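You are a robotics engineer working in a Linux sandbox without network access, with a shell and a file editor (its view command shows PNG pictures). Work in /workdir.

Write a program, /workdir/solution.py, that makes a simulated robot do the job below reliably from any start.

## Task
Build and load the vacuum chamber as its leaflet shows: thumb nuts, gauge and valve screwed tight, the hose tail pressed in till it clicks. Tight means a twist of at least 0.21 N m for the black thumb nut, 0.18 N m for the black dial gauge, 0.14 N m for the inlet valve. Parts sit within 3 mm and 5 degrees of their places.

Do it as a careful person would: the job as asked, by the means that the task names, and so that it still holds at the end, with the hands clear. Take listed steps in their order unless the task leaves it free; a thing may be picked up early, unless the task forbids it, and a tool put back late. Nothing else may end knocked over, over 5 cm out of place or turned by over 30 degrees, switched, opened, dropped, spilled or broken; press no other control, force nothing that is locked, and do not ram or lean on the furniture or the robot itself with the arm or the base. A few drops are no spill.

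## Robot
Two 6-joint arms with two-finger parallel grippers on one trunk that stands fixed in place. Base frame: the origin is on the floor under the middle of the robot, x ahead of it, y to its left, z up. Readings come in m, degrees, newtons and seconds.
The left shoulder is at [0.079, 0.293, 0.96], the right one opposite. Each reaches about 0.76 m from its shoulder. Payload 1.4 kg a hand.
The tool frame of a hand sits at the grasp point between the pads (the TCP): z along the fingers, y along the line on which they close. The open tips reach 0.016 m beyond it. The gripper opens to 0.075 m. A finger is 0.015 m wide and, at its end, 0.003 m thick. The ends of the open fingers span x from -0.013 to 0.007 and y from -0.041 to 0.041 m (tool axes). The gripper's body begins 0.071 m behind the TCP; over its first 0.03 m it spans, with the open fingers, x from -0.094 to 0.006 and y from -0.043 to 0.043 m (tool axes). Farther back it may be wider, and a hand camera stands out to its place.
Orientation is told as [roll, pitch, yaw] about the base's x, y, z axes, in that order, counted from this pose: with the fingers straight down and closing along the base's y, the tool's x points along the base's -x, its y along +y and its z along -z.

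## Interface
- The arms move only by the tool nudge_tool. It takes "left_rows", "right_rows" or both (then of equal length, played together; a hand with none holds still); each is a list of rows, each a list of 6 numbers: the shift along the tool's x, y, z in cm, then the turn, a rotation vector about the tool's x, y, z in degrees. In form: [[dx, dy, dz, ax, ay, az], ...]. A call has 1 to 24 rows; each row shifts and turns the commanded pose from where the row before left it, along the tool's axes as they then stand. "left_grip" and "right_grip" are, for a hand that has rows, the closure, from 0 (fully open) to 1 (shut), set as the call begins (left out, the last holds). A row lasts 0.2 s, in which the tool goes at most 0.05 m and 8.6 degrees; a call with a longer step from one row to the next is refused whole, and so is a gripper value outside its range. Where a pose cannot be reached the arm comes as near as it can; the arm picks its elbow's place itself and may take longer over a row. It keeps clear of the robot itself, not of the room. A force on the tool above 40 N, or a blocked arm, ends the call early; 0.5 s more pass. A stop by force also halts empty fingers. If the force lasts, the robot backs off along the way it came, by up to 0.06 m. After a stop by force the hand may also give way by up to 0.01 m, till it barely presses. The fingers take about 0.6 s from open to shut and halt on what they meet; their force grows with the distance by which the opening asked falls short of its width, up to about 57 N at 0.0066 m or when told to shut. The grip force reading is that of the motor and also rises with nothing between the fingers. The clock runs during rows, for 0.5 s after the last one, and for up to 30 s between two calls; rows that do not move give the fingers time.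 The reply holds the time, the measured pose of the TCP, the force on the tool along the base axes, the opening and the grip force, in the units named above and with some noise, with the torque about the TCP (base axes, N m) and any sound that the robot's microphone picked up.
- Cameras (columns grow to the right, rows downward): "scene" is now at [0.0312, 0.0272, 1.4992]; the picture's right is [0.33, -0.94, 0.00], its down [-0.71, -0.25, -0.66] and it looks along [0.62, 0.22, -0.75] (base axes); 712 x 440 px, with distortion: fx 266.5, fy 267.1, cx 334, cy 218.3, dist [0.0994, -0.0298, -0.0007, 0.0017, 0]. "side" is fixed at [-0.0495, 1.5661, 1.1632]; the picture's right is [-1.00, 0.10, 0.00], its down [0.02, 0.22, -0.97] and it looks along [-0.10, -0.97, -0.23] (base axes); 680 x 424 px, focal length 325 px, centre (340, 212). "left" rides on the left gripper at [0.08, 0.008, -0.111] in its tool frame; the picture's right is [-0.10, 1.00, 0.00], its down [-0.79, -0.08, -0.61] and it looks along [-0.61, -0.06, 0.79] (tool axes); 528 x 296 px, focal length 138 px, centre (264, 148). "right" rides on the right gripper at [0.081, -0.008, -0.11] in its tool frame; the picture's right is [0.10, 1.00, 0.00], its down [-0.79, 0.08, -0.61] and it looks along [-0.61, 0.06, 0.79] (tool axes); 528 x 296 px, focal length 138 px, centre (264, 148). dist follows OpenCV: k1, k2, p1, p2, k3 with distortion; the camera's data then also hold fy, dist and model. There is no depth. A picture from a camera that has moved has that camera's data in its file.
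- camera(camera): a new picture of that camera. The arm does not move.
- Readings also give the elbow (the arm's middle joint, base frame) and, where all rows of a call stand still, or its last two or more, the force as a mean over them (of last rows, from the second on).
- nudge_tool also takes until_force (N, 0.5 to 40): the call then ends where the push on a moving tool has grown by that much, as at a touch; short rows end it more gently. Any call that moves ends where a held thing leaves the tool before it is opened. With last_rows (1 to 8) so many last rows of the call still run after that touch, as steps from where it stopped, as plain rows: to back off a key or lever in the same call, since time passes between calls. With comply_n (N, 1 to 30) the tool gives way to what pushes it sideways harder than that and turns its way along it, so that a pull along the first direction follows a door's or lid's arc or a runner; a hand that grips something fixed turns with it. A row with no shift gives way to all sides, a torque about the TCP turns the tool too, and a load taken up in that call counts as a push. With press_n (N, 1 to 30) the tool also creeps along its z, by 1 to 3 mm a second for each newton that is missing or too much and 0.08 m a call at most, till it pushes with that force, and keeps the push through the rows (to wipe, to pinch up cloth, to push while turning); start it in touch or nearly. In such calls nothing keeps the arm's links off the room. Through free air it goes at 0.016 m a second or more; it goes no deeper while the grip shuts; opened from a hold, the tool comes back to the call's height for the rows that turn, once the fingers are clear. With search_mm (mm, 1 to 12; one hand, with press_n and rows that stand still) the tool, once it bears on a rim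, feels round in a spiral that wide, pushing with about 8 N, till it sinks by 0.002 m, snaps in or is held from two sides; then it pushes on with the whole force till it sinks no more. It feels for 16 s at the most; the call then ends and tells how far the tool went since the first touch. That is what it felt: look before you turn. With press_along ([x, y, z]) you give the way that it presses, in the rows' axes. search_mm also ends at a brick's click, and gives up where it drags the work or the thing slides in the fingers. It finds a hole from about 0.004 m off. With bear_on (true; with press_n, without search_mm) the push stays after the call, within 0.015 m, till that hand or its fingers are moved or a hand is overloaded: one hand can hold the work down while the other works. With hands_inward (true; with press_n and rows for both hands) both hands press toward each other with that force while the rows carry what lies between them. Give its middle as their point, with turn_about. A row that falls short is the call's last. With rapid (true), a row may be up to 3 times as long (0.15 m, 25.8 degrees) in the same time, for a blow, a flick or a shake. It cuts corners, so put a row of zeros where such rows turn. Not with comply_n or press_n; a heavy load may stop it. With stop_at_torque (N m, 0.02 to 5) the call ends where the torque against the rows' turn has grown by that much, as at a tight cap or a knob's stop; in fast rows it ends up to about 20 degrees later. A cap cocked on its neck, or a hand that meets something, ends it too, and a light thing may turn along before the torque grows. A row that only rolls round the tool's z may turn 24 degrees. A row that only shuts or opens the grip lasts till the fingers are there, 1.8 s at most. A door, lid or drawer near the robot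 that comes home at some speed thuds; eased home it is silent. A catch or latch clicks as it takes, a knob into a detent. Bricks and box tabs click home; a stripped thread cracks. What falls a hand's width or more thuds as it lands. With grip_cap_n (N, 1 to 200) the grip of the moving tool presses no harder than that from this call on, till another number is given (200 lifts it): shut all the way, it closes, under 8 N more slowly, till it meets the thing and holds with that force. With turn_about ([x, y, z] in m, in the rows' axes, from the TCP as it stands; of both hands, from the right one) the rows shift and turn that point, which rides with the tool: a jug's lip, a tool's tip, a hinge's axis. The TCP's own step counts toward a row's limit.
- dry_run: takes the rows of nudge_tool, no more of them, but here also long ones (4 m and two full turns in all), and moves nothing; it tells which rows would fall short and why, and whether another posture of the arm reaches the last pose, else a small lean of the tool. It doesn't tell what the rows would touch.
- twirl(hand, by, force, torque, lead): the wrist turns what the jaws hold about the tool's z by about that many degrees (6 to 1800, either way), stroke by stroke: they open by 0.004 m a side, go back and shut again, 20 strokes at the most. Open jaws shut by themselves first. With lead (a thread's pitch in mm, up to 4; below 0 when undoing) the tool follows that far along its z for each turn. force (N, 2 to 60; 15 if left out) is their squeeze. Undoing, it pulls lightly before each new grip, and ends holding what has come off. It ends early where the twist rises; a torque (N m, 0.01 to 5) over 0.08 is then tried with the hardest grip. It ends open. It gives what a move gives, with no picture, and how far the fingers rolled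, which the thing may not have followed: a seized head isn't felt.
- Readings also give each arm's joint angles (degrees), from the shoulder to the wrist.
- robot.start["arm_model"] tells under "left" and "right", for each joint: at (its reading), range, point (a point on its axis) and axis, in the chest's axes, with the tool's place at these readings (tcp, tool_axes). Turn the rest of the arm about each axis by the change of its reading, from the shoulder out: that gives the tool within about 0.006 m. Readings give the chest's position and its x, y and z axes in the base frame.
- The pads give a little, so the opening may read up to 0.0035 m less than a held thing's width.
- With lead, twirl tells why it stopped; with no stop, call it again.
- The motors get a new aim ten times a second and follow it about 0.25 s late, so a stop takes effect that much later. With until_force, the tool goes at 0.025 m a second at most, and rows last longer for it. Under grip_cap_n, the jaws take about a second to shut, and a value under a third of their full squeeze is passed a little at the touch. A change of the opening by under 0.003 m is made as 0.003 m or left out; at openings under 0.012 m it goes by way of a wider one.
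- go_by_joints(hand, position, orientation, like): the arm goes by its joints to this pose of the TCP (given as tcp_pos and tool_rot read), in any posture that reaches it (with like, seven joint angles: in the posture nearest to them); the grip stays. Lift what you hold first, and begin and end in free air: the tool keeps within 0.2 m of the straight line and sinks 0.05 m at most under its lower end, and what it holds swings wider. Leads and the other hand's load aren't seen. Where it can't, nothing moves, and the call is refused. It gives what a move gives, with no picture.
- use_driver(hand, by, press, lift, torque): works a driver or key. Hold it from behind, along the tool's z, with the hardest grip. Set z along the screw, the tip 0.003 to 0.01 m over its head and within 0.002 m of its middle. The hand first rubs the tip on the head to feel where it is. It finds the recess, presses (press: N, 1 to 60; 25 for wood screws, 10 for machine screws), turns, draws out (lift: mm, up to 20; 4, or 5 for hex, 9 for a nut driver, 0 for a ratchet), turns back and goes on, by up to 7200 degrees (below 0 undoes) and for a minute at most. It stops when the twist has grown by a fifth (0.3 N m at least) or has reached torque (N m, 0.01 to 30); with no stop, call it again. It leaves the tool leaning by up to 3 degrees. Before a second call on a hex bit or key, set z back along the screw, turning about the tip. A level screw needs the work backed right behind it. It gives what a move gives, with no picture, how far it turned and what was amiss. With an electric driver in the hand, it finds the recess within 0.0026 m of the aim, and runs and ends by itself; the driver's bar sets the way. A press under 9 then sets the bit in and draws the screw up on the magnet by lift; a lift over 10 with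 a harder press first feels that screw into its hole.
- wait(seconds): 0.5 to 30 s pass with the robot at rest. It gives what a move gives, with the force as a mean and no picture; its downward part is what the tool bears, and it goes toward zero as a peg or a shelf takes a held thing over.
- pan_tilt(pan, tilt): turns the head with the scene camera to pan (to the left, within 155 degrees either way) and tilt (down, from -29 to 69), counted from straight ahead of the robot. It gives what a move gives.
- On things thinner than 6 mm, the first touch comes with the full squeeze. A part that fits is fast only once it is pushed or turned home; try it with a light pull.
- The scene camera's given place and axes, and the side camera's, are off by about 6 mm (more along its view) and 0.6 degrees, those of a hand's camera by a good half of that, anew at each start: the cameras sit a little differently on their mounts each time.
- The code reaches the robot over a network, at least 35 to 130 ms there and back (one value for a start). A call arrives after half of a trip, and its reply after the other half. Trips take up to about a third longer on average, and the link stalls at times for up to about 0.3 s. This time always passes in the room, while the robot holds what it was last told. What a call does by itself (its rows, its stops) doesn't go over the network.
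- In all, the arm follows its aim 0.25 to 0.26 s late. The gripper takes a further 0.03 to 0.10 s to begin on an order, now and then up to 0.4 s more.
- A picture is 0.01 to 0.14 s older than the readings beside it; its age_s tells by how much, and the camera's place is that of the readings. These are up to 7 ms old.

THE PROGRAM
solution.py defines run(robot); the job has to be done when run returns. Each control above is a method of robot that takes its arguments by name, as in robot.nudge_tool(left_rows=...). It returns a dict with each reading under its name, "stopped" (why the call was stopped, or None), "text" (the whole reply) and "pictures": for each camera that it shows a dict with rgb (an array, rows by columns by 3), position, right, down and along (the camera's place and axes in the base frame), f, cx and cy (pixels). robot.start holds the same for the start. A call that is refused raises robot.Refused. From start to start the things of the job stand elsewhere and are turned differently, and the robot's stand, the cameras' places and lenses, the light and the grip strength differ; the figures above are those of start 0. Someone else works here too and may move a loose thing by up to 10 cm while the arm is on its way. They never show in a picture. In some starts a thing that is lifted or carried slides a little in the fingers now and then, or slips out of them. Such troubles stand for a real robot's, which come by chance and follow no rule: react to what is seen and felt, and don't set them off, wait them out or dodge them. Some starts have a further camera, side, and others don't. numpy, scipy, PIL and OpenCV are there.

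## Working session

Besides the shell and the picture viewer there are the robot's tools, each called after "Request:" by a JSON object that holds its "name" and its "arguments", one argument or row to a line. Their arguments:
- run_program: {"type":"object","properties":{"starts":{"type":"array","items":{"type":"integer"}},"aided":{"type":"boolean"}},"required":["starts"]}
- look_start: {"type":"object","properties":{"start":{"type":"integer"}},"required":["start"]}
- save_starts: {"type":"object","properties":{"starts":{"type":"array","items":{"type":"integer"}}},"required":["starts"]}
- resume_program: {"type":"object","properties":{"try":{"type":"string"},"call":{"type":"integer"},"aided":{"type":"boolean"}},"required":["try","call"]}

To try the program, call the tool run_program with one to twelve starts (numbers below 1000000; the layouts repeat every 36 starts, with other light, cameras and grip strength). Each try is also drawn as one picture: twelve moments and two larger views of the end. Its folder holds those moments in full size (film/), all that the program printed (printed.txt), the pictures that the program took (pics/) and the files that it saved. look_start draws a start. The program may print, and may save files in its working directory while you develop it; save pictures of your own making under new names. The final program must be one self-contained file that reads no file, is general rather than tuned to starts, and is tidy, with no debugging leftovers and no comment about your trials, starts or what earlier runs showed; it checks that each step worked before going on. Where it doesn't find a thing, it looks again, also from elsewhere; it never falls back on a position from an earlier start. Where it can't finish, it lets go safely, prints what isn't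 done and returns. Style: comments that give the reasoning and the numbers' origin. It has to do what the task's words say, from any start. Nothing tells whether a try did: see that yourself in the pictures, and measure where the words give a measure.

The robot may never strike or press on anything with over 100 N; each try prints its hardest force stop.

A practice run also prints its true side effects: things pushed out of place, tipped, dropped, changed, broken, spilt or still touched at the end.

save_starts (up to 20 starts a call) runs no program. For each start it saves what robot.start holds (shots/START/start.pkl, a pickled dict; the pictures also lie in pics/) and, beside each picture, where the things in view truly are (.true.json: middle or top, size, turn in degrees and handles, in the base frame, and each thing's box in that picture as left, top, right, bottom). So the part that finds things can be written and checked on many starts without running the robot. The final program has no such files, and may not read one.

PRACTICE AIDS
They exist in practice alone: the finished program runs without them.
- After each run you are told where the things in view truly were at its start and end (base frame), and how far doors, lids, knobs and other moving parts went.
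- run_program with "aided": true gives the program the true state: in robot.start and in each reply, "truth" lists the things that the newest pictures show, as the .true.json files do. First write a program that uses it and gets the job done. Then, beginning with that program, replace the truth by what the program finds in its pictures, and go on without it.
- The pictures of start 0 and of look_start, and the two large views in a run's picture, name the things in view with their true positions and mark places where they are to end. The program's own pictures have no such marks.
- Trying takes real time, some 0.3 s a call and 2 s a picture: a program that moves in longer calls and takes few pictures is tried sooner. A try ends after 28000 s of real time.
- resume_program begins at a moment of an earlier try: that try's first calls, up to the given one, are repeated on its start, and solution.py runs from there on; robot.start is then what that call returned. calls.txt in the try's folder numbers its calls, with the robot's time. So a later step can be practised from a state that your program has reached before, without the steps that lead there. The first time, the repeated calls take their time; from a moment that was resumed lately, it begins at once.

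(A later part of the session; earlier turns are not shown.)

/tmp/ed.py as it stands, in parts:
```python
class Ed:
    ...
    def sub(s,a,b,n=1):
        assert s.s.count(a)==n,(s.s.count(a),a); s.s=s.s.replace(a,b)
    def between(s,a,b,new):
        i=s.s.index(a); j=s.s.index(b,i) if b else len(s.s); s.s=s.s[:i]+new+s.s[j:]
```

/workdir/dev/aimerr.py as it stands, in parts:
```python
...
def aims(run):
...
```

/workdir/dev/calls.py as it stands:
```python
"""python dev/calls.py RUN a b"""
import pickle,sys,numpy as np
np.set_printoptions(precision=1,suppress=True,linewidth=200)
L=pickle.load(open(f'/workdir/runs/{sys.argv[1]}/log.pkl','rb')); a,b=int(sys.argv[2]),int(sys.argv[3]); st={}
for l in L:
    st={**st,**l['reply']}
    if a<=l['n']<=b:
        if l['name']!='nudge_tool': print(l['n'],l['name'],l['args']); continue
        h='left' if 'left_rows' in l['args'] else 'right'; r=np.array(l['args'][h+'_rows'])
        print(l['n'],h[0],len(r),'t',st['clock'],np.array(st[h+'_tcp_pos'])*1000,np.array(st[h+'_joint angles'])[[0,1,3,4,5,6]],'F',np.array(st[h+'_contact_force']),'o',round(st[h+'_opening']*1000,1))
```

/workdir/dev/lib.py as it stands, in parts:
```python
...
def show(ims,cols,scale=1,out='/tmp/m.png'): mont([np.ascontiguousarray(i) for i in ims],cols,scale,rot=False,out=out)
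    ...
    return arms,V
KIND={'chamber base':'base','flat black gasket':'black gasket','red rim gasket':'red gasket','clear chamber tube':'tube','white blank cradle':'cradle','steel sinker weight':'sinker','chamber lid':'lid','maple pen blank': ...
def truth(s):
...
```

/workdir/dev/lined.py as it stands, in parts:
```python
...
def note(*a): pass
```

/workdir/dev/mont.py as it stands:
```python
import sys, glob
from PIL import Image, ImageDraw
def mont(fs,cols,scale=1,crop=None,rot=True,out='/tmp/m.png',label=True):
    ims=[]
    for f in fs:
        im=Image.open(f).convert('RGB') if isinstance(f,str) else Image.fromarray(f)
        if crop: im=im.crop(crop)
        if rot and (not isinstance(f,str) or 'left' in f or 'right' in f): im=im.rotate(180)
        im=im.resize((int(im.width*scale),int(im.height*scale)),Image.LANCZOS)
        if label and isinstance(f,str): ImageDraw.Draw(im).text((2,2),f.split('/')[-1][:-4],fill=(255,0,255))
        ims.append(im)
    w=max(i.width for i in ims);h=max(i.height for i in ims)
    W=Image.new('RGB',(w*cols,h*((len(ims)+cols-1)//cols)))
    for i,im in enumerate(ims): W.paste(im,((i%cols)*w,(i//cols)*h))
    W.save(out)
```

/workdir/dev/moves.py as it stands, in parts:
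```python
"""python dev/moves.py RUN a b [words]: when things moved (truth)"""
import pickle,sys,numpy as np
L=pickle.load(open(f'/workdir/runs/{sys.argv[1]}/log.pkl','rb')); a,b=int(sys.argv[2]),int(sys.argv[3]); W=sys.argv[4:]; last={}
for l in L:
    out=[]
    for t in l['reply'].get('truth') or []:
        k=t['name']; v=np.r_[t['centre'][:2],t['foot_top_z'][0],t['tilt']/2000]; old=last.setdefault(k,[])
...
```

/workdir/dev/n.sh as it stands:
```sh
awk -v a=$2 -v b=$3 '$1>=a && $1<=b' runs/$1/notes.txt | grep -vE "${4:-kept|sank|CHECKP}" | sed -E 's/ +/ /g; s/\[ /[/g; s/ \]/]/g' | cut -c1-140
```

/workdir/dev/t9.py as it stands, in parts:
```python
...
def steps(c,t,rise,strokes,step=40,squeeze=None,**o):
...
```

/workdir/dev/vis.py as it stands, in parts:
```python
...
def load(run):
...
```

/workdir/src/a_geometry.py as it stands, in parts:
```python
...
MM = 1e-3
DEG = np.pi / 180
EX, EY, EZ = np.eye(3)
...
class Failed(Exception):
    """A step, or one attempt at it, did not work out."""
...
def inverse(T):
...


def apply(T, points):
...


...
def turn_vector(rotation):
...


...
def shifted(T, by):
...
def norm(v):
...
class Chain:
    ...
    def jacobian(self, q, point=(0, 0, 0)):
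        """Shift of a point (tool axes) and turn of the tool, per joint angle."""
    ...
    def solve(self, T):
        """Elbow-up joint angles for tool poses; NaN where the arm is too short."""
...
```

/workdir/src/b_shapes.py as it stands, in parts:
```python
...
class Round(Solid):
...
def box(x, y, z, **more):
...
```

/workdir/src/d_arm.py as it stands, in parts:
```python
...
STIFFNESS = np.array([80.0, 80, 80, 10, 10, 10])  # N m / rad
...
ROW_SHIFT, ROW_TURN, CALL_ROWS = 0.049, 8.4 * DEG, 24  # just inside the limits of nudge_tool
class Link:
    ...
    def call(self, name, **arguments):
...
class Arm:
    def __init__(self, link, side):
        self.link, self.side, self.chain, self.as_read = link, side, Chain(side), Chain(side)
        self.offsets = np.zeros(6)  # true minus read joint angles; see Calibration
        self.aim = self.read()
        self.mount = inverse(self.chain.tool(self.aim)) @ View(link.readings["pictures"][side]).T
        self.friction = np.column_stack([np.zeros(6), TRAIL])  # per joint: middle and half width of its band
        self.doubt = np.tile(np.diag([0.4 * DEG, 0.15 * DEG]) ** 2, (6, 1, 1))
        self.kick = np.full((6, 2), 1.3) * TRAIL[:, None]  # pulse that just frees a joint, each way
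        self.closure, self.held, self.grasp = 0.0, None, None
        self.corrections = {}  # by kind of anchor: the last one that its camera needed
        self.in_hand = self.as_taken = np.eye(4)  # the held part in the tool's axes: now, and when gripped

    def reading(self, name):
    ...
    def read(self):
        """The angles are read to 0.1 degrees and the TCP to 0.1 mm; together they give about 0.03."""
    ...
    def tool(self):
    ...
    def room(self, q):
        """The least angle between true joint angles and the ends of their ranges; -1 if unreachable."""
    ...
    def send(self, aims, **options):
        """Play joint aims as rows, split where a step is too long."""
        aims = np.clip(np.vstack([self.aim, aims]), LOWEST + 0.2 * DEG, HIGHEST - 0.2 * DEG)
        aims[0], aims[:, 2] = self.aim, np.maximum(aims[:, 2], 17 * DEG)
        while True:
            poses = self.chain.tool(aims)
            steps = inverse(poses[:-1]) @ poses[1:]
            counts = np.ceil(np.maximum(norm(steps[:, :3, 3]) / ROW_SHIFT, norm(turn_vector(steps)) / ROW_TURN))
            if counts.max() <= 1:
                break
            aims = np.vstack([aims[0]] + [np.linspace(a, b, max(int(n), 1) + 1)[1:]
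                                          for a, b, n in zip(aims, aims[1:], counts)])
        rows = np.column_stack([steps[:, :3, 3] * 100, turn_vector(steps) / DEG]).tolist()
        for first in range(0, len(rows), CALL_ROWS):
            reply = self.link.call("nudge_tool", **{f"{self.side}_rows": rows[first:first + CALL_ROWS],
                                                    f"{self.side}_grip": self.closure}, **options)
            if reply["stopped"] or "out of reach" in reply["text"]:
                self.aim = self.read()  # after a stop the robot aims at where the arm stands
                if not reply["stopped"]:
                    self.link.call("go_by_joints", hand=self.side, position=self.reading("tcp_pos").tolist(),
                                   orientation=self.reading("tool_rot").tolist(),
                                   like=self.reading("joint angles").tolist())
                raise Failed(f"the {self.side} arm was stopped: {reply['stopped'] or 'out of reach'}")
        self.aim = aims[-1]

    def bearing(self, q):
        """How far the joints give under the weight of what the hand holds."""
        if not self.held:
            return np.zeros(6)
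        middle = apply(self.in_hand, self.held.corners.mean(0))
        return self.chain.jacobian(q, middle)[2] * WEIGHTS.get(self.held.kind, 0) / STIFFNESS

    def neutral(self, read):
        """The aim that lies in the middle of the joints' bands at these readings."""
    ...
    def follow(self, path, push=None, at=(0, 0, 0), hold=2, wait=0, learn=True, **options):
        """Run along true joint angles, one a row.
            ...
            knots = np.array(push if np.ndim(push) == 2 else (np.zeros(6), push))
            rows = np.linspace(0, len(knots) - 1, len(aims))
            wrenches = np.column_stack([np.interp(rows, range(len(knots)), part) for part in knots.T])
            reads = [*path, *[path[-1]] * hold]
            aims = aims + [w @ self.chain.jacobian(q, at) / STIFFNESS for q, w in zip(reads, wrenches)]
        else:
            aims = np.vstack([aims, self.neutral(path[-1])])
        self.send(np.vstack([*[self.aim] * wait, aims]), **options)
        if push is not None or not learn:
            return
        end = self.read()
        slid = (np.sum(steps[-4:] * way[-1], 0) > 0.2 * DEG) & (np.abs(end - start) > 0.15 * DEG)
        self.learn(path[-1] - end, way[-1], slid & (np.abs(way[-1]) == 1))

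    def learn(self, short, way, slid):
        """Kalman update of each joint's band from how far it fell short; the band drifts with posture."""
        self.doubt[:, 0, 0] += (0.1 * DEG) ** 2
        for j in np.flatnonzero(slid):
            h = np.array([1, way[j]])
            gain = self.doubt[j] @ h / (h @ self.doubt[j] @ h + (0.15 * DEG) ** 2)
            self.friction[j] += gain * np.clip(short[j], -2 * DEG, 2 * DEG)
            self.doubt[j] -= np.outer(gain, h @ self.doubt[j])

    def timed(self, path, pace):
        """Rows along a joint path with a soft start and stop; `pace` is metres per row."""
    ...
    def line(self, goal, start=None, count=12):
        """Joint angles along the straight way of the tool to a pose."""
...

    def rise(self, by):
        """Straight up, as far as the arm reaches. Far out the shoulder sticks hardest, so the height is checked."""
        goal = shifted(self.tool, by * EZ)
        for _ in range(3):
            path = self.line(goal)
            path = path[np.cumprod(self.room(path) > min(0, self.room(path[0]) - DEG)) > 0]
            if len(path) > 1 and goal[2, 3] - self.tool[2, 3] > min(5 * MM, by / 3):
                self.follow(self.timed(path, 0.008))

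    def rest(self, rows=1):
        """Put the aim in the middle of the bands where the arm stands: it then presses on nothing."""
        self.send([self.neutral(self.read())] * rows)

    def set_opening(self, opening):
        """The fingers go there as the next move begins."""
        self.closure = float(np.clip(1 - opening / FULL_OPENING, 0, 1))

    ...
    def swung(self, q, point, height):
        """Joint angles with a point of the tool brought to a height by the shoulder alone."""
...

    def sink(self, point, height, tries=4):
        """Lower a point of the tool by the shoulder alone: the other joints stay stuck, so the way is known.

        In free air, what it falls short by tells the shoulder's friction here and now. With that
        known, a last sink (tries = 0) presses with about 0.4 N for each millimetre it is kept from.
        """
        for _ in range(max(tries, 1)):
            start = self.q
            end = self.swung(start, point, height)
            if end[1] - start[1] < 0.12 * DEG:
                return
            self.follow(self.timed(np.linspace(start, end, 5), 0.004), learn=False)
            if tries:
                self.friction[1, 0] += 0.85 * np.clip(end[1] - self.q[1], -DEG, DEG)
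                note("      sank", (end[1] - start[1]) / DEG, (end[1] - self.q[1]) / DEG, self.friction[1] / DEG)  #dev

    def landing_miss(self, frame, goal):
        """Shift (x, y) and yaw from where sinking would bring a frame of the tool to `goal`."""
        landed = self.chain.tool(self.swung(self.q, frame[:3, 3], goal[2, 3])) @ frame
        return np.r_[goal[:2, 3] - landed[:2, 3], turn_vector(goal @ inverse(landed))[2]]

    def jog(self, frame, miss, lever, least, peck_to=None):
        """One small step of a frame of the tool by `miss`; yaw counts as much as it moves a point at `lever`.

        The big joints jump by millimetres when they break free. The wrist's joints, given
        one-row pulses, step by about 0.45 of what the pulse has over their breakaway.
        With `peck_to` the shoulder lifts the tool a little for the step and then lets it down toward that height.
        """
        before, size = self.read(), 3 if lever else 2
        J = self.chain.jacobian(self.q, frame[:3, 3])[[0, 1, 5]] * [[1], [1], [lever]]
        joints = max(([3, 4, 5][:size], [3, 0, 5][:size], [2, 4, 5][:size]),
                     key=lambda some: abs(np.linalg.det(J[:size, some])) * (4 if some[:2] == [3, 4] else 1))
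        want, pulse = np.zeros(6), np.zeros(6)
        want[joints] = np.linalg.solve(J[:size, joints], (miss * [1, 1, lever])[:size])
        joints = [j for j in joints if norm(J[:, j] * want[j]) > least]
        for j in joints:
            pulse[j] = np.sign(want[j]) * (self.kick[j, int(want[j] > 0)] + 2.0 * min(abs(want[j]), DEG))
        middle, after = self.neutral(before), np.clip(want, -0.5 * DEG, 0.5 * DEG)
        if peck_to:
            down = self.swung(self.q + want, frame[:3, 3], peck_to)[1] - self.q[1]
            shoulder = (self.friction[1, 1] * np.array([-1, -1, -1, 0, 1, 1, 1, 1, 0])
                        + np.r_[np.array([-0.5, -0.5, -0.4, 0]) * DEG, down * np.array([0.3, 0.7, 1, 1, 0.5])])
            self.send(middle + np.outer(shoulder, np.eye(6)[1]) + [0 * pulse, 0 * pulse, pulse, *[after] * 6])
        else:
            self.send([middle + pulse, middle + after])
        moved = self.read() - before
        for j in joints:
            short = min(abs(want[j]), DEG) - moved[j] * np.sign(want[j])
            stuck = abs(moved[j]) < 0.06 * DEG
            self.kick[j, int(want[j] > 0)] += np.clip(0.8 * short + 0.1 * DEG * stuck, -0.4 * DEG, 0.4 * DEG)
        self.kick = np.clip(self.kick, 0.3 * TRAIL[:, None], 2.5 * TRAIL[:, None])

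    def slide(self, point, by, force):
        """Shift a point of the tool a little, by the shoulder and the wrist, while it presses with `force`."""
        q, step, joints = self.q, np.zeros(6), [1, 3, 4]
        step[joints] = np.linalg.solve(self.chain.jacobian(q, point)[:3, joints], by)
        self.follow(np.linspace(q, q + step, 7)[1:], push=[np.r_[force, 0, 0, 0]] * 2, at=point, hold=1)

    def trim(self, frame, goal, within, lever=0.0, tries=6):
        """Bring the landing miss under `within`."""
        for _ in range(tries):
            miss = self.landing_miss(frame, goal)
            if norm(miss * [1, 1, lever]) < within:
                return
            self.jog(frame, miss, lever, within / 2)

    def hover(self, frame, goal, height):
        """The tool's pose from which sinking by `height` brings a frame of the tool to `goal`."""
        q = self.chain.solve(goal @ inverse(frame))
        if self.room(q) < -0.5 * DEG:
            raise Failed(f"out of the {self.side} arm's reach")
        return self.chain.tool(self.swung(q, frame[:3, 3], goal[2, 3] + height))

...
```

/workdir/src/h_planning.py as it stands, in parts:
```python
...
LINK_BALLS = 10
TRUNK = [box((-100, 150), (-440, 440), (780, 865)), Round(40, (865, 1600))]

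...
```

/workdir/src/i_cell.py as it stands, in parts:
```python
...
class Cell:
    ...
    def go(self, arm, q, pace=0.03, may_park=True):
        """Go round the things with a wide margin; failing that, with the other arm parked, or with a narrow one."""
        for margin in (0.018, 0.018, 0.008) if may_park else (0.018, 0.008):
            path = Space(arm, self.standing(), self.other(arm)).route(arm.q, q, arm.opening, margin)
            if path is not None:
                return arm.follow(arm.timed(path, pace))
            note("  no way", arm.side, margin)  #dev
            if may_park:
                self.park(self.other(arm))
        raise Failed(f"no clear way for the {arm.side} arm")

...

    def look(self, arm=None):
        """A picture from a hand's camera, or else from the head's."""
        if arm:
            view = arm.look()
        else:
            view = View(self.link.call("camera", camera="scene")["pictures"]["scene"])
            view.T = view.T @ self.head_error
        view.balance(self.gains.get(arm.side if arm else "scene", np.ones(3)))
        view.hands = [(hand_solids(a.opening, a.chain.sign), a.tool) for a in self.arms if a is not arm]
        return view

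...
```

```bash
cd /workdir && bash dev/n.sh 034_start2 350 363; python dev/calls.py 034_start2 358 361;  python dev/moves.py 034_start2 345 370; cat > /tmp/a.py <<'E'
import pickle,numpy as np,re
for s in (6,9,14):
    L=pickle.load(open(f'/workdir/runs/034_start{s}/log.pkl','rb')); lid=None; seen=set()
    for l in L:
        for t in l['reply'].get('truth') or []:
            if t['name']=='chamber lid': lid=t
            if 'ring' in t['name'] and lid and .88<t['foot_top_z'][0]<.892:
                a=np.radians(lid['yaw']); R=np.array([[np.cos(a),np.sin(a)],[-np.sin(a),np.cos(a)]]); p=R@(np.array(t['centre'][:2])-lid['centre'][:2])*1000+[0,12.5]
                k=(tuple(p.round().astype(int).tolist()),t['foot_top_z'][0],t['tilt'])
                if k not in seen: seen.add(k); print(s,l['n'],k)
E
python /tmp/a.py
```

```text
 351 anchor right [0.58 -3.54 2.64] [0.15 0.51 0.16] 0.60 0.83
 351 sight blank [-1.06 -1.5 -0.] -2.24 0.85 0.63
 353 anchor right [0.6 -3.46 2.32] [0.04 0.58 0.25] 0.66 0.71
 353 sight blank [-0.46 -0.06 -0.] 1.91 0.83 0.57
 355 at grasp [-4.31 -0.48 -13.64] [0.64 2.57 -1.96]
 356 opening 19.40 22.2
 360 held [0.14 -0.48 -0.11] [-0.46 2.92 0.05] 0.82 0.48 19.40
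 361 ~ stopped in row 9 (right hand): the held thing left the tool; the commanded pose is now the measured one
 361 GAVE UP blank the right arm was stopped: stopped in row 9 (right hand): the held thing left the tool; the commanded pose is now the mea
358 r 8 t 716.0 [ 529.2 -290.7  821.5] [ 0.1 36.2 95.3 21.5 86.3 -2.9] F [ 0.6  0.1 -0.6] o 19.4
359 r 8 t 718.2 [ 529.1 -289.9  821.5] [ 0.2 36.2 95.3 21.5 86.3 -2.9] F [-0.1  0.4 -1.3] o 19.4
360 camera {'camera': 'right'}
361 r 24 t 721.2 [ 493.2 -167.4  861.6] [17.4 34.  87.5 37.8 95.  14.8] F [ 0.8 -0.8 -1.6] o 0.0
346 blank [572  96 740] y-56 t100
357 blank [ 540 -288  752] y-86 t2; ring [ 472 -280  766] y-84 t0
359 ring [ 465 -224  766] y-84 t0
361 blank [ 591 -244  740] y-102 t90; washer [442 -34 766] y-85 t0; washer [447 -90 766] y-85 t0; washer [ 452 -145  766] y-85 t0; ring [ 457 -201  766] y-85 t0; ring [ 462 -257  766] y-85 t0
6 1086 ((-32, 1), 0.888, 1)
6 1088 ((-32, 1), 0.885, 7)
6 1113 ((-32, 0), 0.885, 7)
6 1113 ((32, 0), 0.889, 1)
6 1115 ((-32, 0), 0.885, 6)
6 1115 ((32, 0), 0.885, 0)
6 1269 ((-32, 0), 0.884, 6)
6 1274 ((-32, 0), 0.885, 1)
6 1275 ((-32, 0), 0.885, 0)
6 1281 ((-31, 0), 0.885, 0)
6 1286 ((-31, 0), 0.885, 1)
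6 1289 ((-31, -1), 0.885, 0)
6 1312 ((-31, -1), 0.885, 1)
9 1149 ((-31, -1), 0.89, 1)
9 1153 ((-31, 0), 0.89, 1)
9 1154 ((-33, 0), 0.89, 1)
9 1155 ((-33, 1), 0.89, 1)
9 1156 ((-32, 2), 0.89, 1)
9 1160 ((-32, 1), 0.884, 8)
9 1186 ((32, -1), 0.891, 1)
9 1188 ((32, -2), 0.89, 1)
9 1190 ((-32, 1), 0.884, 7)
9 1191 ((-31, 1), 0.884, 7)
9 1193 ((-32, 0), 0.884, 6)
9 1193 ((32, -2), 0.885, 0)
9 1224 ((-32, 0), 0.885, 0)
9 1224 ((33, 0), 0.885, 0)
9 1321 ((-32, 0), 0.885, 1)
9 1324 ((-31, -1), 0.885, 0)
9 1325 ((-32, -1), 0.885, 0)
14 1178 ((-32, 0), 0.889, 3)
14 1180 ((-33, 1), 0.89, 3)
14 1182 ((-32, 0), 0.888, 3)
14 1184 ((-32, 0), 0.885, 0)
14 1213 ((33, 0), 0.888, 1)
14 1215 ((33, 0), 0.885, 0)
14 1246 ((32, 2), 0.885, 0)
14 1269 ((-32, 1), 0.885, 0)
```

```bash
cd /workdir && bash dev/n.sh 034_start6 703 722; python dev/calls.py 034_start6 712 719; for s in 9 14; do grep -E "stroke|back off|CRANK| screw " runs/034_start$s/notes.txt | head -16 | sed -E 's/ +/ /g'; done; grep -h CRANK runs/034_start*/notes.txt | awk '{print $3,$4,$5,$6}' | sort | uniq | tr '\n' ';'
```

```text
 703 under -1.80 at [-0.36 0.04 -0.] [-0.15 -0.14]
 704 under -1.55 at [-0.24 0.44 -0.] [-0.07 0.3]
 705 under 6.69 at [-1.05 1.08 -0.] [-1.87 1.77]
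 706 down [-1.81 1.54 8.49] [0.88 0.39 -0.02]
 711 anchor left [-0.02 -3.53 2.13] [-0.59 0.3 -0.2] 0.84 0.62
 711 anchor right [0.43 -0.09 1.65] [0.04 0.25 -0.2] 0.00 0.00
 711 SITS nut [-0.43 0.33 7.46] [-0.53 -0.68 0.] 0.81 0.85
 711 CRANK nut right 200.00 12.00
 715 anchor right [0.81 -0.33 1.24] [-0.04 -0.07 -0.39] 0.72 0.47
 715 screw [-0.2 -0.41 0.36] [0.11 0.02 -0.] 0.83 0.86
 718 GAVE UP the fingers are not on the nut
 721 PLAN nut left 0.68 24.00 [70. 130.]
712 l 23 t 1452.5 [ 240.   543.2 1048.1] [-51.1   0.2  88.7  71.8  94.4   0.3] F [-0.9 -0.6 -1.8] o 38.0
713 r 24 t 1457.9 [ 455.1 -238.4  995.3] [ 11.3  25.6  68.7  76.9  82.6 -61.5] F [-3.3 -0.8 -1.8] o 45.7
714 r 17 t 1461.9 [365.2  40.6 930. ] [ 49.3  44.8  52.5  83.7  78.3 -96.1] F [-0.3 -0.9  0.1] o 45.7
715 camera {'camera': 'right'}
716 r 7 t 1464.5 [369.7  44.7 919.3] [ 49.2  41.9  60.   75.8  78.3 -96.5] F [-0.9  0.3  4.2] o 45.7
717 r 24 t 1472.3 [370.9  45.9 918.7] [48.2 42.5 59.4 64.4 92.8  8.6] F [2.6 0.5 6.9] o 0.0
718 r 11 t 1475.1 [372.6  45.4 917.3] [ 47.5  44.2  56.6  72.  102.   61.7] F [ 0.9 -2.5  4.8] o 0.0
719 r 1 t 1475.9 [372.5  45.  918.5] [ 47.5  44.1  56.5  72.2 102.1  61.6] F [-1.7 -2.1  0.9] o 0.0
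 661 CRANK nut left 210.00 12.00
 666 screw [-0.39 0.29 -0.7 ] [-0.07 -0.01 0. ] 0.79 0.86
 669 stroke 160.40 Mz 0.03 off [-1.81 -2.86 -5.1 ] open 29.10
 672 back off [1.39 0.49 0.87]
 674 stroke 320.70 Mz 0.09 off [-1.61 -2.38 -0.43] open 29.10
 677 back off [-0.67 0.29 -0.02]
 679 stroke 480.57 Mz 0.07 off [-1.77 -2.1 -1.18] open 28.80
 682 back off [0.64 0.3 0.04]
 684 stroke 640.56 Mz 0.06 off [-1.75 -2.5 -1.25] open 29.50
 687 back off [-0.79 -0.65 -0.11]
 689 stroke 800.44 Mz 0.05 off [-1.7 -1.77 -1.41] open 29.10
 692 back off [-0.23 0.19 -0.16]
 694 stroke 960.51 Mz 0.05 off [-1.82 -1.85 -1.15] open 28.50
 697 back off [-0.96 0.09 -0.07]
 699 stroke 1120.31 Mz 0.07 off [-1.65 -1.79 -1.18] open 29.10
 702 back off [ 1.29 -0.21 0.13]
 722 CRANK nut left 200.00 18.00
 724 screw [ 0.66 -0.01 1.35] [-0.05 0.17 0. ] 0.75 0.84
 727 stroke 159.67 Mz 0.08 off [ 2.19 2.39 -4.98] open 28.80
 730 back off [ 2.01 0.42 -0.21]
 732 stroke 319.70 Mz 0.10 off [ 2.38 -0.19 -3.43] open 29.30
 735 back off [-0.9 0.63 0.5 ]
 737 stroke 479.50 Mz 0.06 off [ 2.27 0.68 -1.59] open 29.30
 740 back off [-0.55 0.76 -0.59]
 742 stroke 639.30 Mz 0.09 off [ 2. -0.04 -2.14] open 28.80
 745 back off [-0.34 0.83 0.9 ]
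 747 stroke 799.31 Mz 0.08 off [ 2.41 1.31 -1.12] open 29.30
 750 back off [ 0.93 -0.69 -0.06]
 752 stroke 959.19 Mz 0.06 off [ 2.28 0.64 -2.07] open 29.30
 755 back off [-3.41 1.16 -3.43]
 757 stroke 1118.97 Mz 0.10 off [ 1.7 1.08 -5.41] open 28.80
 760 back off [ 3.08 -2.85 3.68]
gauge left 150.00 18.00;gauge left 200.00 18.00;gauge right 140.00 30.00;nut left 140.00 30.00;nut left 140.00 36.00;nut left 200.00 18.00;nut left 210.00 12.00;nut left 210.00 18.00;nut left 215.00 18.00;nut left 220.00 12.00;nut left 220.00 18.00;nut right 140.00 30.00;nut right 140.00 36.00;nut right 200.00 12.00;nut right 210.00 12.00;nut right 215.00 18.00;valve left 140.00 24.00;valve left 200.00 12.00;valve left 215.00 18.00;valve right 160.00 18.00;
```

```bash
cd /workdir && cat > /tmp/a.py <<'E'
import pickle,glob,numpy as np
np.set_printoptions(precision=2,suppress=True,linewidth=200)
for s in (1,2,3,4,6,9,14,16):
    fs=sorted(glob.glob(f'/workdir/runs/034_start{s}/state_*.pkl'),key=lambda f:int(f.split('_')[-1][:-4])); F=np.degrees([[a['friction'] for a in pickle.load(open(f,'rb'))['arms']] for f in fs])
    for k in (0,1): print(s,k,'half',np.median(F[:,k,:,1],0),'mid',np.median(F[:,k,:,0],0),'J2 mid',np.percentile(F[:,k,1,0],[0,10,90,100]),'J3',np.percentile(F[:,k,2,0],[0,100]))
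E
python /tmp/a.py; grep -h "at grasp" runs/034_start{6,9,14,16,1,3}/notes.txt | tr -d '[]' | awk '{x=sqrt($4*$4+$5*$5); printf "%.1f/%.1f ", x, $6}'; echo; grep -h sank runs/034_start{9,16}/notes.txt | awk '{printf "%s:%s>%s ", $1,$3,$4}' | cut -c1-1800
```

```text
1 0 half [0.51 1.58 1.01 1.11 1.03 0.7 ] mid [-0.04 -0.25 -0.17 -0.03 -0.21 -0.19] J2 mid [-1.09 -0.46 -0.1   0.94] J3 [-0.73  0.27]
1 1 half [0.53 1.41 1.07 1.29 0.83 0.82] mid [-0.01 -0.01 -0.01 -0.23 -0.02 -0.04] J2 mid [-0.78 -0.23  0.13  0.17] J3 [-0.26  0.47]
2 0 half [0.53 1.67 1.05 0.85 1.22 0.62] mid [-0.08 -0.19 -0.34 -0.18 -0.08  0.07] J2 mid [-0.42 -0.37  0.29  0.51] J3 [-1.58  0.2 ]
2 1 half [0.58 1.52 1.09 1.05 0.99 0.76] mid [ 0.02  0.24 -0.25 -0.27 -0.05 -0.02] J2 mid [-0.35  0.05  0.96  2.56] J3 [-0.53  0.22]
3 0 half [0.55 1.69 1.05 1.13 1.   0.71] mid [-0.01 -0.14 -0.42  0.1   0.06 -0.01] J2 mid [-0.31 -0.25  0.09  0.28] J3 [-1.08 -0.11]
3 1 half [0.63 1.64 1.04 0.94 1.13 0.82] mid [ 0.12 -0.24 -0.42  0.21  0.02  0.12] J2 mid [-0.48 -0.48 -0.03  0.11] J3 [-0.49 -0.06]
4 0 half [0.67 1.45 1.15 1.29 1.18 0.78] mid [-0.07 -0.23 -0.4   0.24 -0.05 -0.22] J2 mid [-0.85 -0.52  0.27  4.17] J3 [-0.95  1.98]
4 1 half [0.72 1.41 1.08 0.91 1.13 0.68] mid [ 0.04 -0.16 -0.19 -0.12 -0.1   0.01] J2 mid [-0.6  -0.32  0.3   0.46] J3 [-0.61  0.34]
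6 0 half [0.38 1.56 1.07 1.11 1.06 0.62] mid [-0.03  0.2  -0.54  0.19 -0.03 -0.05] J2 mid [-0.78 -0.38  0.94  1.16] J3 [-2.39  0.31]
6 1 half [0.52 1.46 0.84 1.18 1.   0.85] mid [-0.09 -0.2  -0.17  0.08 -0.   -0.24] J2 mid [-3.11 -0.57  0.24  0.62] J3 [-1.01  2.89]
9 0 half [0.49 1.63 1.1  0.99 1.   0.77] mid [ 0.19 -0.01 -0.47  0.08  0.01  0.11] J2 mid [-1.14 -0.6   0.23  0.98] J3 [-2.88  0.62]
9 1 half [0.59 1.6  1.02 0.96 0.81 0.77] mid [-0.11 -0.2  -0.05  0.   -0.08  0.07] J2 mid [-1.28 -0.5   0.09  1.13] J3 [-2.03  0.5 ]
14 0 half [0.6  1.76 0.99 1.21 0.86 0.93] mid [ 0.02  0.06 -0.66  0.19 -0.15  0.  ] J2 mid [-0.57 -0.24  0.75  1.21] J3 [-2.5   0.16]
14 1 half [0.65 1.55 0.77 0.97 1.03 0.76] mid [ 0.17  0.4   0.06 -0.08 -0.13  0.19] J2 mid [-0.77 -0.2   0.49  0.83] J3 [-1.12  0.55]
16 0 half [0.6  1.36 1.   1.3  0.96 0.83] mid [-0.22 -0.24 -0.05 -0.11 -0.21 -0.34] J2 mid [-1.61 -0.77  0.13  0.61] J3 [-0.79  3.23]
16 1 half [0.59 1.7  0.96 1.24 1.07 0.66] mid [-0.03 -0.1  -0.41  0.22 -0.11 -0.01] J2 mid [-0.82 -0.45  0.76  0.87] J3 [-1.9   0.05]
1.4/0.7 0.5/0.6 0.6/0.1 0.6/-0.1 0.7/0.1 0.8/-1.1 1.2/-1.1 0.9/-4.5 1.6/-1.3 0.6/-0.6 2.0/-2.6 0.6/-0.5 1.4/-2.1 1.2/-1.2 0.3/-0.1 0.3/-0.1 0.4/0.2 0.5/-0.4 0.6/0.3 1.4/0.4 13.3/-3.2 0.7/0.9 0.7/-0.7 0.6/0.8 2.2/2.4 0.8/-0.9 0.4/-0.5 1.1/-1.0 0.8/-0.2 9.8/7.6 0.8/-0.5 0.7/0.0 0.4/0.9 0.3/-0.1 0.4/0.2 0.6/-1.1 1.5/-3.1 0.9/-0.3 0.6/-0.9 1.0/-0.3 1.2/-0.6 0.5/-1.0 1.0/0.6 0.5/0.3 0.1/0.4 0.8/-0.2 1.1/0.2 0.5/-0.2 1.1/0.5 0.3/-0.3 0.6/-2.2 0.9/0.1 0.3/0.4 0.8/-0.2 0.3/0.5 1.0/0.3 0.7/-0.3 0.4/0.1 0.5/-0.9 1.3/-1.2 0.6/-0.4 0.4/0.2 0.4/-0.7 1.2/0.5 0.1/-0.2 0.3/-0.8 0.2/0.9 0.6/0.5 0.6/0.3 0.6/0.6 1.1/-1.2 0.2/-0.2 0.6/0.1 0.5/-0.5 1.5/0.7 0.4/0.8 0.3/0.8 0.0/0.1 1.8/-3.6 1.7/-2.6 0.5/-1.3 0.3/1.0 0.2/-0.2 0.8/-1.6 0.5/0.4 1.0/-0.5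 1.4/-1.3 0.8/-0.7 0.1/-1.2 0.4/0.2 0.2/0.4 0.1/0.2 1.0/-1.5 0.7/0.3 0.6/0.1 1.0/0.1 0.2/-1.0 1.4/-1.6 0.6/0.9 0.5/-0.5 0.7/1.8 0.4/0.5 0.7/0.5 26.0/0.1 0.5/0.3 0.8/1.0 
53:0.67>0.12 54:0.13>0.13 55:0.13>0.13 64:0.95>0.06 74:1.29>0.14 75:0.17>-0.09 82:0.74>-0.09 95:1.60>0.16 96:0.15>0.15 97:0.15>0.09 124:1.62>0.56 125:0.57>0.48 126:0.49>0.39 127:0.41>0.38 147:1.30>0.10 151:0.83>0.13 152:0.14>-0.07 163:2.33>-0.25 175:1.17>0.01 192:1.62>-0.09 206:0.21>0.16 207:0.16>0.14 208:0.14>0.10 228:1.18>-0.20 240:1.01>0.19 241:0.18>0.11 242:0.16>-0.08 264:1.54>-0.09 277:0.71>-0.01 304:2.82>2.01 305:2.48>1.59 306:2.25>1.01 307:2.08>0.46 326:1.21>-0.09 339:1.09>-0.01 360:1.43>0.18 361:0.17>-0.00 377:1.49>0.27 378:0.28>-0.03 394:1.12>0.13 408:1.57>0.42 409:0.38>0.04 425:1.30>0.27 426:0.30>-0.01 444:1.34>0.49 445:0.56>-0.05 464:1.62>0.05 473:0.90>0.28 474:0.28>-0.51 499:0.74>0.07 522:0.81>0.59 523:0.53>-0.02 540:1.30>0.29 541:0.28>-0.13 553:1.28>-0.20 573:1.27>0.40 574:0.45>-0.29 584:1.89>0.09 604:1.06>-0.06 616:0.33>0.25 617:0.23>0.13 618:0.16>0.14 642:0.29>0.11 643:0.24>0.10 727:1.56>-0.14 736:2.07>-0.29 812:1.24>0.10 813:0.14>-0.05 828:1.17>0.19 829:0.25>-0.06 1136:1.09>0.05 1149:1.82>-0.36 1155:0.36>0.25 1156:0.32>-0.09 1157:0.32>0.30 1158:0.31>0.22 1171:1.99>-0.22 1183:0.79>0.20 1184:0.22>0.22 1185:0.21>0.21 1186:0.21>-0.19 1188:0.42>0.23 1189:0.18>0.18 1190:0.18>0.18 1191:0.17>0.14 1205:1.27>0.30 1206:0.24>0.06 1220:1.80>-0.05 1302:1.40>0.25 1303:0.26>0.02 1314:0.44>0.36 1315:0.43>-0.05 1381:1.15>0.21 1382:0.20>0.02 1395:0.87>-0.05 40:1.03>0.08 49:1.27>0.27 50:0.24>-0.26 63:1.28>0.02 85:1.86>0.15 86:0.15>0.09 102:1.44>0.12 105:0.73>-0.17 116:1.68>0.14 117:0.15>0.13 118:0.14>-0.20 128:1.18>-0.07 150:1.84>-0.06 164:0.15>0.10 183:1.63>0.02 199:0.34>0.36 200:0.33>0.11 220:1.76>-0.11 235:0.81>0.26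 236:0.25>0.24 237:0.24>-0.21 261:1.00>0.20 262:0.22>0.05 277:0.42>-0.09 314:1.42>0.41 315:0.40>0.09 335:1.09>-0.11 354:1.61>-0.01 369:1.49>0.13 370:0.20>0.21
```

```bash
cd /workdir && grep -h "SITS" runs/034_start*/notes.txt | tr -d '[]' | sed 's/black gasket/bgasket/; s/red gasket/rgasket/' | awk '{k=$3; a[k]=a[k] sprintf(" %.1f,%.1f,%.0f:%.2f", sqrt($4*$4+$5*$5), $6, sqrt($7*$7+$8*$8), $10)} END{for(k in a) print k, a[k]}'; grep -h -B1 -A0 "  down" runs/034_start{6,9,14,16}/notes.txt | grep -c down; for s in 6 9 14 16; do awk '/PLAN/{k=$3} /  down/{gsub(/[\[\]]/," "); printf "%s %.1f,%.1f; ", k, sqrt($3*$3+$4*$4), $5}' runs/034_start$s/notes.txt; echo; done; cat src/e_calibration.py | head -40
```

```text
gauge  1.1,2.6,2:0.62 1.6,0.9,2:0.39 1.8,0.6,2:0.44
cradle  0.4,0.8,0:0.79 1.4,0.5,1:0.86 0.7,0.6,0:0.93 2.6,1.8,0:0.83 0.7,1.1,2:0.77 1.0,0.5,1:0.79 0.2,0.9,1:0.98 0.9,0.4,1:0.89
nut  2.4,5.7,1:0.77 2.9,4.7,1:0.80 1.7,0.5,0:0.28 1.2,-1.4,1:0.22 1.3,7.0,1:0.80 0.3,2.5,1:0.28 1.2,6.2,2:0.77 0.5,7.5,1:0.81 0.4,-1.5,2:0.43 0.5,0.3,4:0.42 1.7,5.1,0:0.78 1.2,-0.3,1:0.42
washer  0.9,0.6,1:0.42 0.9,0.5,0:0.44 1.3,-1.0,0:0.32 0.9,0.9,1:0.47 1.5,0.2,1:0.36 1.8,-0.1,1:0.51 1.1,0.5,0:0.64 1.0,0.8,1:0.54 1.7,-0.2,1:0.48 1.2,1.0,1:0.42 1.3,0.5,1:0.32 1.1,1.3,0:0.38
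sinker  1.7,0.1,0:0.69 0.9,-1.3,1:0.71 0.9,-1.0,2:0.81 2.4,0.9,1:0.34 2.2,-1.1,2:0.21 2.0,-0.4,2:0.79 2.8,-0.2,1:0.81 1.8,-1.0,2:0.81
lid  3.1,3.1,1:0.38 1.4,3.8,2:0.61 0.0,0.8,0:0.83 1.0,1.9,0:0.73
rgasket  0.6,1.1,1:0.92 3.4,4.5,4:0.85 2.0,3.2,3:0.90 0.7,0.5,0:0.95
ring  2.7,1.8,3:0.46 1.1,-1.1,4:0.77 2.4,-0.3,3:0.88 1.0,3.2,1:0.85 0.1,3.0,2:0.88 1.3,-0.5,3:0.82 1.3,2.8,3:0.73 2.3,-1.4,4:0.79
bgasket  0.8,0.6,0:0.74 0.3,0.3,0:0.64 1.0,-0.1,0:0.73 0.3,-0.5,1:0.72 1.1,-0.2,1:0.66 0.3,-0.0,0:0.77 0.8,0.4,0:0.67 0.6,0.6,0:0.71
tube  1.7,1.2,2:0.33 0.2,0.2,1:0.39 1.4,0.8,0:0.48 2.0,-1.5,3:0.35
blank  0.5,0.0,0:0.94 1.6,0.5,1:0.93 2.1,-1.9,1:0.93 2.0,0.6,1:0.82 2.8,0.8,3:0.82 1.1,-0.6,0:0.89 2.1,0.2,0:0.95 0.8,0.9,1:0.86 0.8,-0.9,1:0.94 0.5,0.2,1:0.88 0.7,0.4,0:0.95 0.9,0.2,2:0.94 0.3,-0.5,0:0.87 0.7,-0.5,0:0.94 0.7,-2.0,1:0.90
valve  0.5,0.3,2:0.37 0.4,2.0,1:0.41 0.4,2.1,2:0.51 0.3,0.6,2:0.46
65
cradle 0.9,0.2; blank 1.9,0.3; blank 0.5,0.7; blank 0.8,1.3; sinker 1.5,0.4; tube 1.5,1.5; red 1.9,0.6; lid 0.1,0.7; washer 0.9,7.6; washer 1.2,5.4; washer 2.4,6.8; nut 1.3,8.6; nut 2.4,8.5; nut 3.2,8.6; valve 0.6,6.6; gauge 2.3,4.0; 
cradle 1.4,-0.0; blank 1.2,0.3; blank 1.8,-0.1; blank 1.4,0.7; sinker 1.0,-0.3; tube 1.2,1.7; red 1.3,-0.1; lid 0.8,-0.6; washer 0.6,5.9; washer 0.1,6.7; washer 0.7,7.4; nut 2.4,8.5; nut 1.0,14.3; nut 1.3,9.2; valve 0.9,5.4; gauge 0.8,3.7; tail 0.4,6.7; 
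cradle 1.6,-1.1; blank 2.2,-1.6; blank 3.1,-1.1; sinker 1.1,-0.5; tube 2.0,2.5; red 1.0,1.0; lid 1.6,0.6; washer 0.5,5.3; washer 1.5,4.8; washer 1.3,7.4; nut 1.4,13.9; nut 0.6,12.9; nut 1.0,12.9; valve 0.8,7.3; tail 0.6,4.0; 
cradle 0.6,1.0; blank 2.5,-0.0; blank 1.6,-0.5; blank 1.0,1.8; sinker 3.6,-3.6; tube 0.5,1.2; red 4.6,2.3; lid 1.3,7.2; washer 8.6,6.3; washer 0.7,12.3; washer 2.4,17.4; nut 2.5,8.1; nut 1.3,15.3; nut 2.2,9.8; valve 0.0,5.0; gauge 0.8,5.1; tail 0.1,2.0; 


# ---------------------------------------------------------------------------
# Calibration. The hands lie degrees off their readings because each joint's zero is
# off; that, and how each camera sits, is found from features that several pictures share.
# ---------------------------------------------------------------------------

def features(view):
    """SIFT on the picture as it would look straight down, and square to the leaflets."""
    grey, sift = cv2.cvtColor(view.rgb, cv2.COLOR_RGB2GRAY), cv2.SIFT_create(1200, contrastThreshold=0.02)
    focal = max(260.0, 1.3 * view.f)
    places, marks = [np.zeros((0, 2))], [np.zeros((0, 128), np.float32)]
    for ahead in (-EZ, unit(np.array([0.84, 0, -0.53]))):
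        H = (np.array([[focal, 0, 450], [0, focal, 450], [0, 0, 1]])
             @ np.array([-EY, np.cross(ahead, -EY), ahead]) @ view.T[:3, :3] @ np.linalg.inv(view.K))
        image = cv2.warpPerspective(grey, H, (900, 900), flags=cv2.INTER_CUBIC)
        mask = cv2.erode(cv2.warpPerspective(view.free * 255, H, (900, 900)), np.ones((13, 13)))
        keys, found = sift.detectAndCompute(image, mask)
        if keys:
            # OpenCV's SIFT gives places a quarter of a pixel too far.
            back = np.column_stack([np.array([k.pt for k in keys]) - 0.25, np.ones(len(keys))]) @ np.linalg.inv(H).T
            ahead_of_lens = back[:, 2] > 0
            places.append((back[:, :2] / back[:, 2:])[ahead_of_lens])
            marks.append(np.sqrt(found / found.sum(1, keepdims=True))[ahead_of_lens])
    return np.vstack(places), np.vstack(marks)


def shared_features(views):
    found, pairs = [features(view) for view in views], []
    for (i, (a, marks_a)), (j, (b, marks_b)) in itertools.combinations(enumerate(found), 2):
        if len(a) and len(b) and norm(views[i].T[:3, 3] - views[j].T[:3, 3]) > 0.03:
            alike = marks_a @ marks_b.T
            partner = alike.argmax(1)
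            mutual = (alike.argmax(0)[partner] == np.arange(len(a))) & (alike.max(1) > 0.93)
            pairs.append((i, j, a[mutual], b[partner[mutual]]))
    return pairs


def ray_gaps(a, b, pixels_a, pixels_b, limit):
    """Angles by which matched rays miss each other, and their slopes by both cameras' poses."""
```

```bash
cd /workdir && cat dev/ed.py
cat > /tmp/e.py <<'E'
exec(open('dev/ed.py').read())
with Ed('src/d_arm.py') as e:
    e.sub('''        self.aim = self.read()
        self.mount''','''        self.aim, self.astray = self.read(), True  # the joint angles aimed at; whether that is only a guess
        self.mount''')
    e.sub('''            counts = np.ceil(np.maximum(norm(steps[:, :3, 3]) / ROW_SHIFT, norm(turn_vector(steps)) / ROW_TURN))
''','''            counts = np.maximum(norm(steps[:, :3, 3]) / ROW_SHIFT, norm(turn_vector(steps)) / ROW_TURN)
            counts = np.ceil(counts / (3 if options.get("rapid") else 1))
''')
    e.between('''                self.aim = self.read()  # after a stop''','''    def bearing(''','''                self.aim, self.astray = self.read(), True
                raise Failed(f"the {self.side} arm was stopped: {reply['stopped'] or 'out of reach'}")
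        self.aim = aims[-1]

    def realign(self):
        """After a stop the robot aims at where the arm then stood, which is not read. An absolute move sets it anew."""
        if self.astray:
            self.aim, self.astray = self.read(), False
            self.link.call("go_by_joints", hand=self.side, position=self.reading("tcp_pos").tolist(),
                           orientation=self.reading("tool_rot").tolist(), like=self.reading("joint angles").tolist())

''')
    e.sub('''        if push is not None or not learn:
''','''        if push is not None or self.astray or not learn:
''')
    e.sub('''            self.friction[j] += gain * np.clip(short[j], -2 * DEG, 2 * DEG)
            self.doubt[j] -= np.outer(gain, h @ self.doubt[j])
''','''            self.friction[j] += gain * np.clip(short[j], -DEG, DEG)
            self.doubt[j] -= np.outer(gain, h @ self.doubt[j])
        self.friction[:, 0] = np.clip(self.friction[:, 0], -DEG, DEG)  # more than that is a touch, not friction
''')
    e.between('''    def rise(self, by):''','''    def rest(''','''    def rise(self, by):
        """Straight up, as far as the arm reaches. Far out the shoulder sticks hardest, so the height is checked."""
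        goal = shifted(self.tool, by * EZ)
        for extra in (0, 2 * MM, 6 * MM):
            path = self.line(shifted(goal, extra * EZ))
            path = path[np.cumprod(self.room(path) > min(0, self.room(path[0]) - DEG)) > 0]
            if len(path) > 1 and goal[2, 3] - self.tool[2, 3] > min(5 * MM, by / 3):
                self.follow(self.timed(path, max(0.008, by / 12)))

''')
    e.sub('''    def set_opening(self, opening):''','''    def bear(self, read, point, force):
        """Aim past the posture `read`, so that a point of the tool presses with this force."""
        aim = self.neutral(read) + force @ self.chain.jacobian(read, point)[:3] / STIFFNESS
        self.send(np.vstack([np.linspace(self.aim, aim, 5)[1:], aim, aim]))

    def set_opening(self, opening):''')
    e.between('''    def sink(self, point''','''    def landing_miss(''','''    def dip(self, point, height):
        """Send a point of the tool toward a height by the shoulder alone: the other joints stay stuck, so the way
        is known. It presses with about 0.4 N for each millimetre it is kept from. Returns the angle still missing."""
        start = self.q
        end = self.swung(start, point, height)
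        self.follow(self.timed(np.linspace(start, end, 5), 0.005), learn=False)
        return end[1] - self.q[1]

    def swing_to(self, point, height):
        """The same through free air, till it is there. A short way takes a little more, to free the joint."""
        way = np.sign(height - apply(self.tool, point)[2])
        for extra in np.array([0, 0.7, 2, 4.5]) * MM:
            left = (height - apply(self.tool, point)[2]) * way
            if left < (1.1 if way < 0 else 2) * MM:
                return
            short = self.dip(point, height + way * extra)
            note("      sank", left * way * 1000, short / DEG, self.friction[1] / DEG)  #dev
            if way < 0 and left > 4 * MM and not extra:  # this tells the shoulder's friction here and now
                self.friction[1, 0] = np.clip(self.friction[1, 0] + 0.8 * np.clip(short, -0.5 * DEG, 0.5 * DEG), -DEG, DEG)

''')
    e.sub('''lever, least, peck_to=None):''','''lever, least):''')
    e.sub('''        With `peck_to` the shoulder lifts the tool a little for the step and then lets it down toward that height.
''','')
    e.between('''        if peck_to:''','''        moved = self.read() - before''','''        self.send([middle + pulse, middle + after])
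''')
    e.between('''    def slide(self''','''    def trim(''','''''')
    e.between('''    def hover(self''','''    def look(self''','''    def hover(self, frame, goal, height, aside=1.0):
        """The tool's pose from which sinking by `height` brings a frame of the tool to `goal`.

        That way is slanted; it is cut short where it would begin more than `aside` off the upright.
        """
        q = self.chain.solve(goal @ inverse(frame))
        if self.room(q) < -0.5 * DEG:
            raise Failed(f"out of the {self.side} arm's reach")
        way = self.chain.jacobian(q, frame[:3, 3])[:3, 1]
        height = min(height, aside * abs(way[2]) / (norm(way[:2]) + 1e-6))
        return self.chain.tool(self.swung(q, frame[:3, 3], goal[2, 3] + height))

''')
with Ed('src/h_planning.py') as e:
    e.sub('''TRUNK = [box((-100, 150), (-440, 440), (780, 865)), Round(40, (865, 1600))]''','''TRUNK = [box((-100, 172), (-440, 440), (770, 880)), Round(50, (865, 1600))]  # with the margin that the robot keeps''')
with Ed('src/i_cell.py') as e:
    e.sub('''        for margin in (0.018, 0.018, 0.008)''','''        arm.realign()
        for margin in (0.018, 0.018, 0.008)''')
E
python /tmp/e.py && grep -n "\.sink(\|\.slide(" src/*.py
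```

```text
class Ed:
    def __init__(s,f): s.f='/workdir/'+f; s.s=open(s.f).read()
    def __enter__(s): return s
    def __exit__(s,t,*a):
        if t is None: open(s.f,'w').write(s.s)
    def sub(s,a,b,n=1):
        assert s.s.count(a)==n,(s.s.count(a),a); s.s=s.s.replace(a,b)
    def between(s,a,b,new):
        i=s.s.index(a); j=s.s.index(b,i) if b else len(s.s); s.s=s.s[:i]+new+s.s[j:]
src/k_handling.py:69:        arm.sink(np.zeros(3), goal[2, 3])
src/k_handling.py:207:            arm.sink(arm.in_hand[:3, 3], mouth[2, 3] + 4.5 * MM)
src/k_handling.py:227:        arm.sink(point, mouth[2, 3] - 5 * MM, 0)
src/k_handling.py:236:                arm.sink(point, mouth[2, 3] - depth - 2 * MM, 0)
src/k_handling.py:256:                arm.sink(arm.in_hand[:3, 3], mouth[2, 3])
src/l_arranging.py:48:        arm.sink(arm.in_hand[:3, 3], T[2, 3] + 3 * MM)
src/l_arranging.py:49:        arm.sink(arm.in_hand[:3, 3], T[2, 3] - 4 * MM, 0)
```

```bash
cd /workdir && ls runs | grep 033; sed -n 1,60p dev/t8.py | cut -c1-200; cat > /tmp/a.py <<'E'
exec(open('/workdir/dev/lib.py').read())
ims=[]
for run in sorted(glob.glob('/workdir/runs/033_start*')):
    f=sorted(glob.glob(run+'/pics/*_scene.png'),key=lambda f:int(os.path.basename(f).split('_')[0])); im=np.array(Image.open(f[-1]).convert('RGB')); print(run[-8:],len(f),im.shape)
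    ims.append(im[110:290,170:530])
show(ims,2,2.2)
E
rm -f /tmp/m.png; python /tmp/a.py
```

```text
033_start1
033_start14
033_start16
033_start4
033_start6
033_start9
def _t(robot):
    c=Job(robot); c.survey(); checkpoint(c,'survey'); rnd=np.random.default_rng(int(c.one('base').T[0,3]*1e4)); base=c.one('base')
    for kind in ('valve','gauge','tail','blank','washer','ring','nut','cradle','sinker','red gasket','lid','tube'):
        t=c.one(kind)
        try:
            def f():
                plan=best_plan(c.arms,t,[c.on_table(t)])
                if not plan.arm: raise Failed('no plan')
                note('PLAN',kind,plan.arm.side,plan.cost,plan.grip.lean/DEG); c.take(plan,t); return plan.arm
            arm=c.persist(t,f,2) if kind in PAINT else f()
            def carry(p):
                out=p-arm.chain.root; T=arm.tool@arm.in_hand; o=T[:3,3]-arm.chain.root
                for d in (0,.3,-.3,.6,-.6,1,-1):
                    G=pose(turn((np.arctan2(out[1],out[0])-np.arctan2(o[1],o[0])+d)*EZ)@T[:3,:3],p); q=arm.chain.solve(G@inverse(arm.in_hand))
                    if arm.room(q)>3*DEG and Space(arm,c.standing()).clearance(q,arm.opening)>.01: c.make_room(arm,q[None]); c.go(arm,q,.02); return G
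            if kind in('valve','gauge','tail'):
                G=carry(np.array([.33,0,.93])); c.watch(arm,np.array([arm.q]),apply(G,t.corners[::5]*[1,1,.3])); checkpoint(c,'shown '+kind); c.eyes_on(arm)
                c.watch(arm,np.array([arm.q]),apply(G,np.array([[0,0,-.012],[0,0,-.004],[.006,0,-.002],[-.006,0,-.002]]))); c.eyes_on(arm)
            for spot in itertools.islice(c.free_spots(t,[arm],[]),rnd.integers(1,4),12):
                h=rnd.uniform(.03,.17)
                if carry(spot[:3,3]+h*EZ) is not None: break
            t.T=arm.tool@arm.in_hand; note('DROP',kind,fmt(t.T)); arm.held=None; arm.grip(arm.opening+.007,8); arm.rise(.02)
        except Failed as e:
            note('FAILED',e)
            for a in c.arms: a.held=None
        t.T=flat(*t.T[:2,3],TABLE); checkpoint(c,'dropped '+kind)
        try:
            c.look(arm); c.look_over()
        except Failed as e: note('FAILED',e)
    checkpoint(c,'all dropped')
    for arm in c.arms:
        arm.set_opening(.075)
        for place in SURVEY: c.go(arm,c.posture(arm,place),.035); c.look(arm)
        c.park(arm)
run=guarded(_t)
3_start1 14 (440, 712, 3)
_start14 14 (440, 712, 3)
_start16 14 (440, 712, 3)
3_start4 14 (440, 712, 3)
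3_start6 15 (440, 712, 3)
3_start9 15 (440, 712, 3)
```

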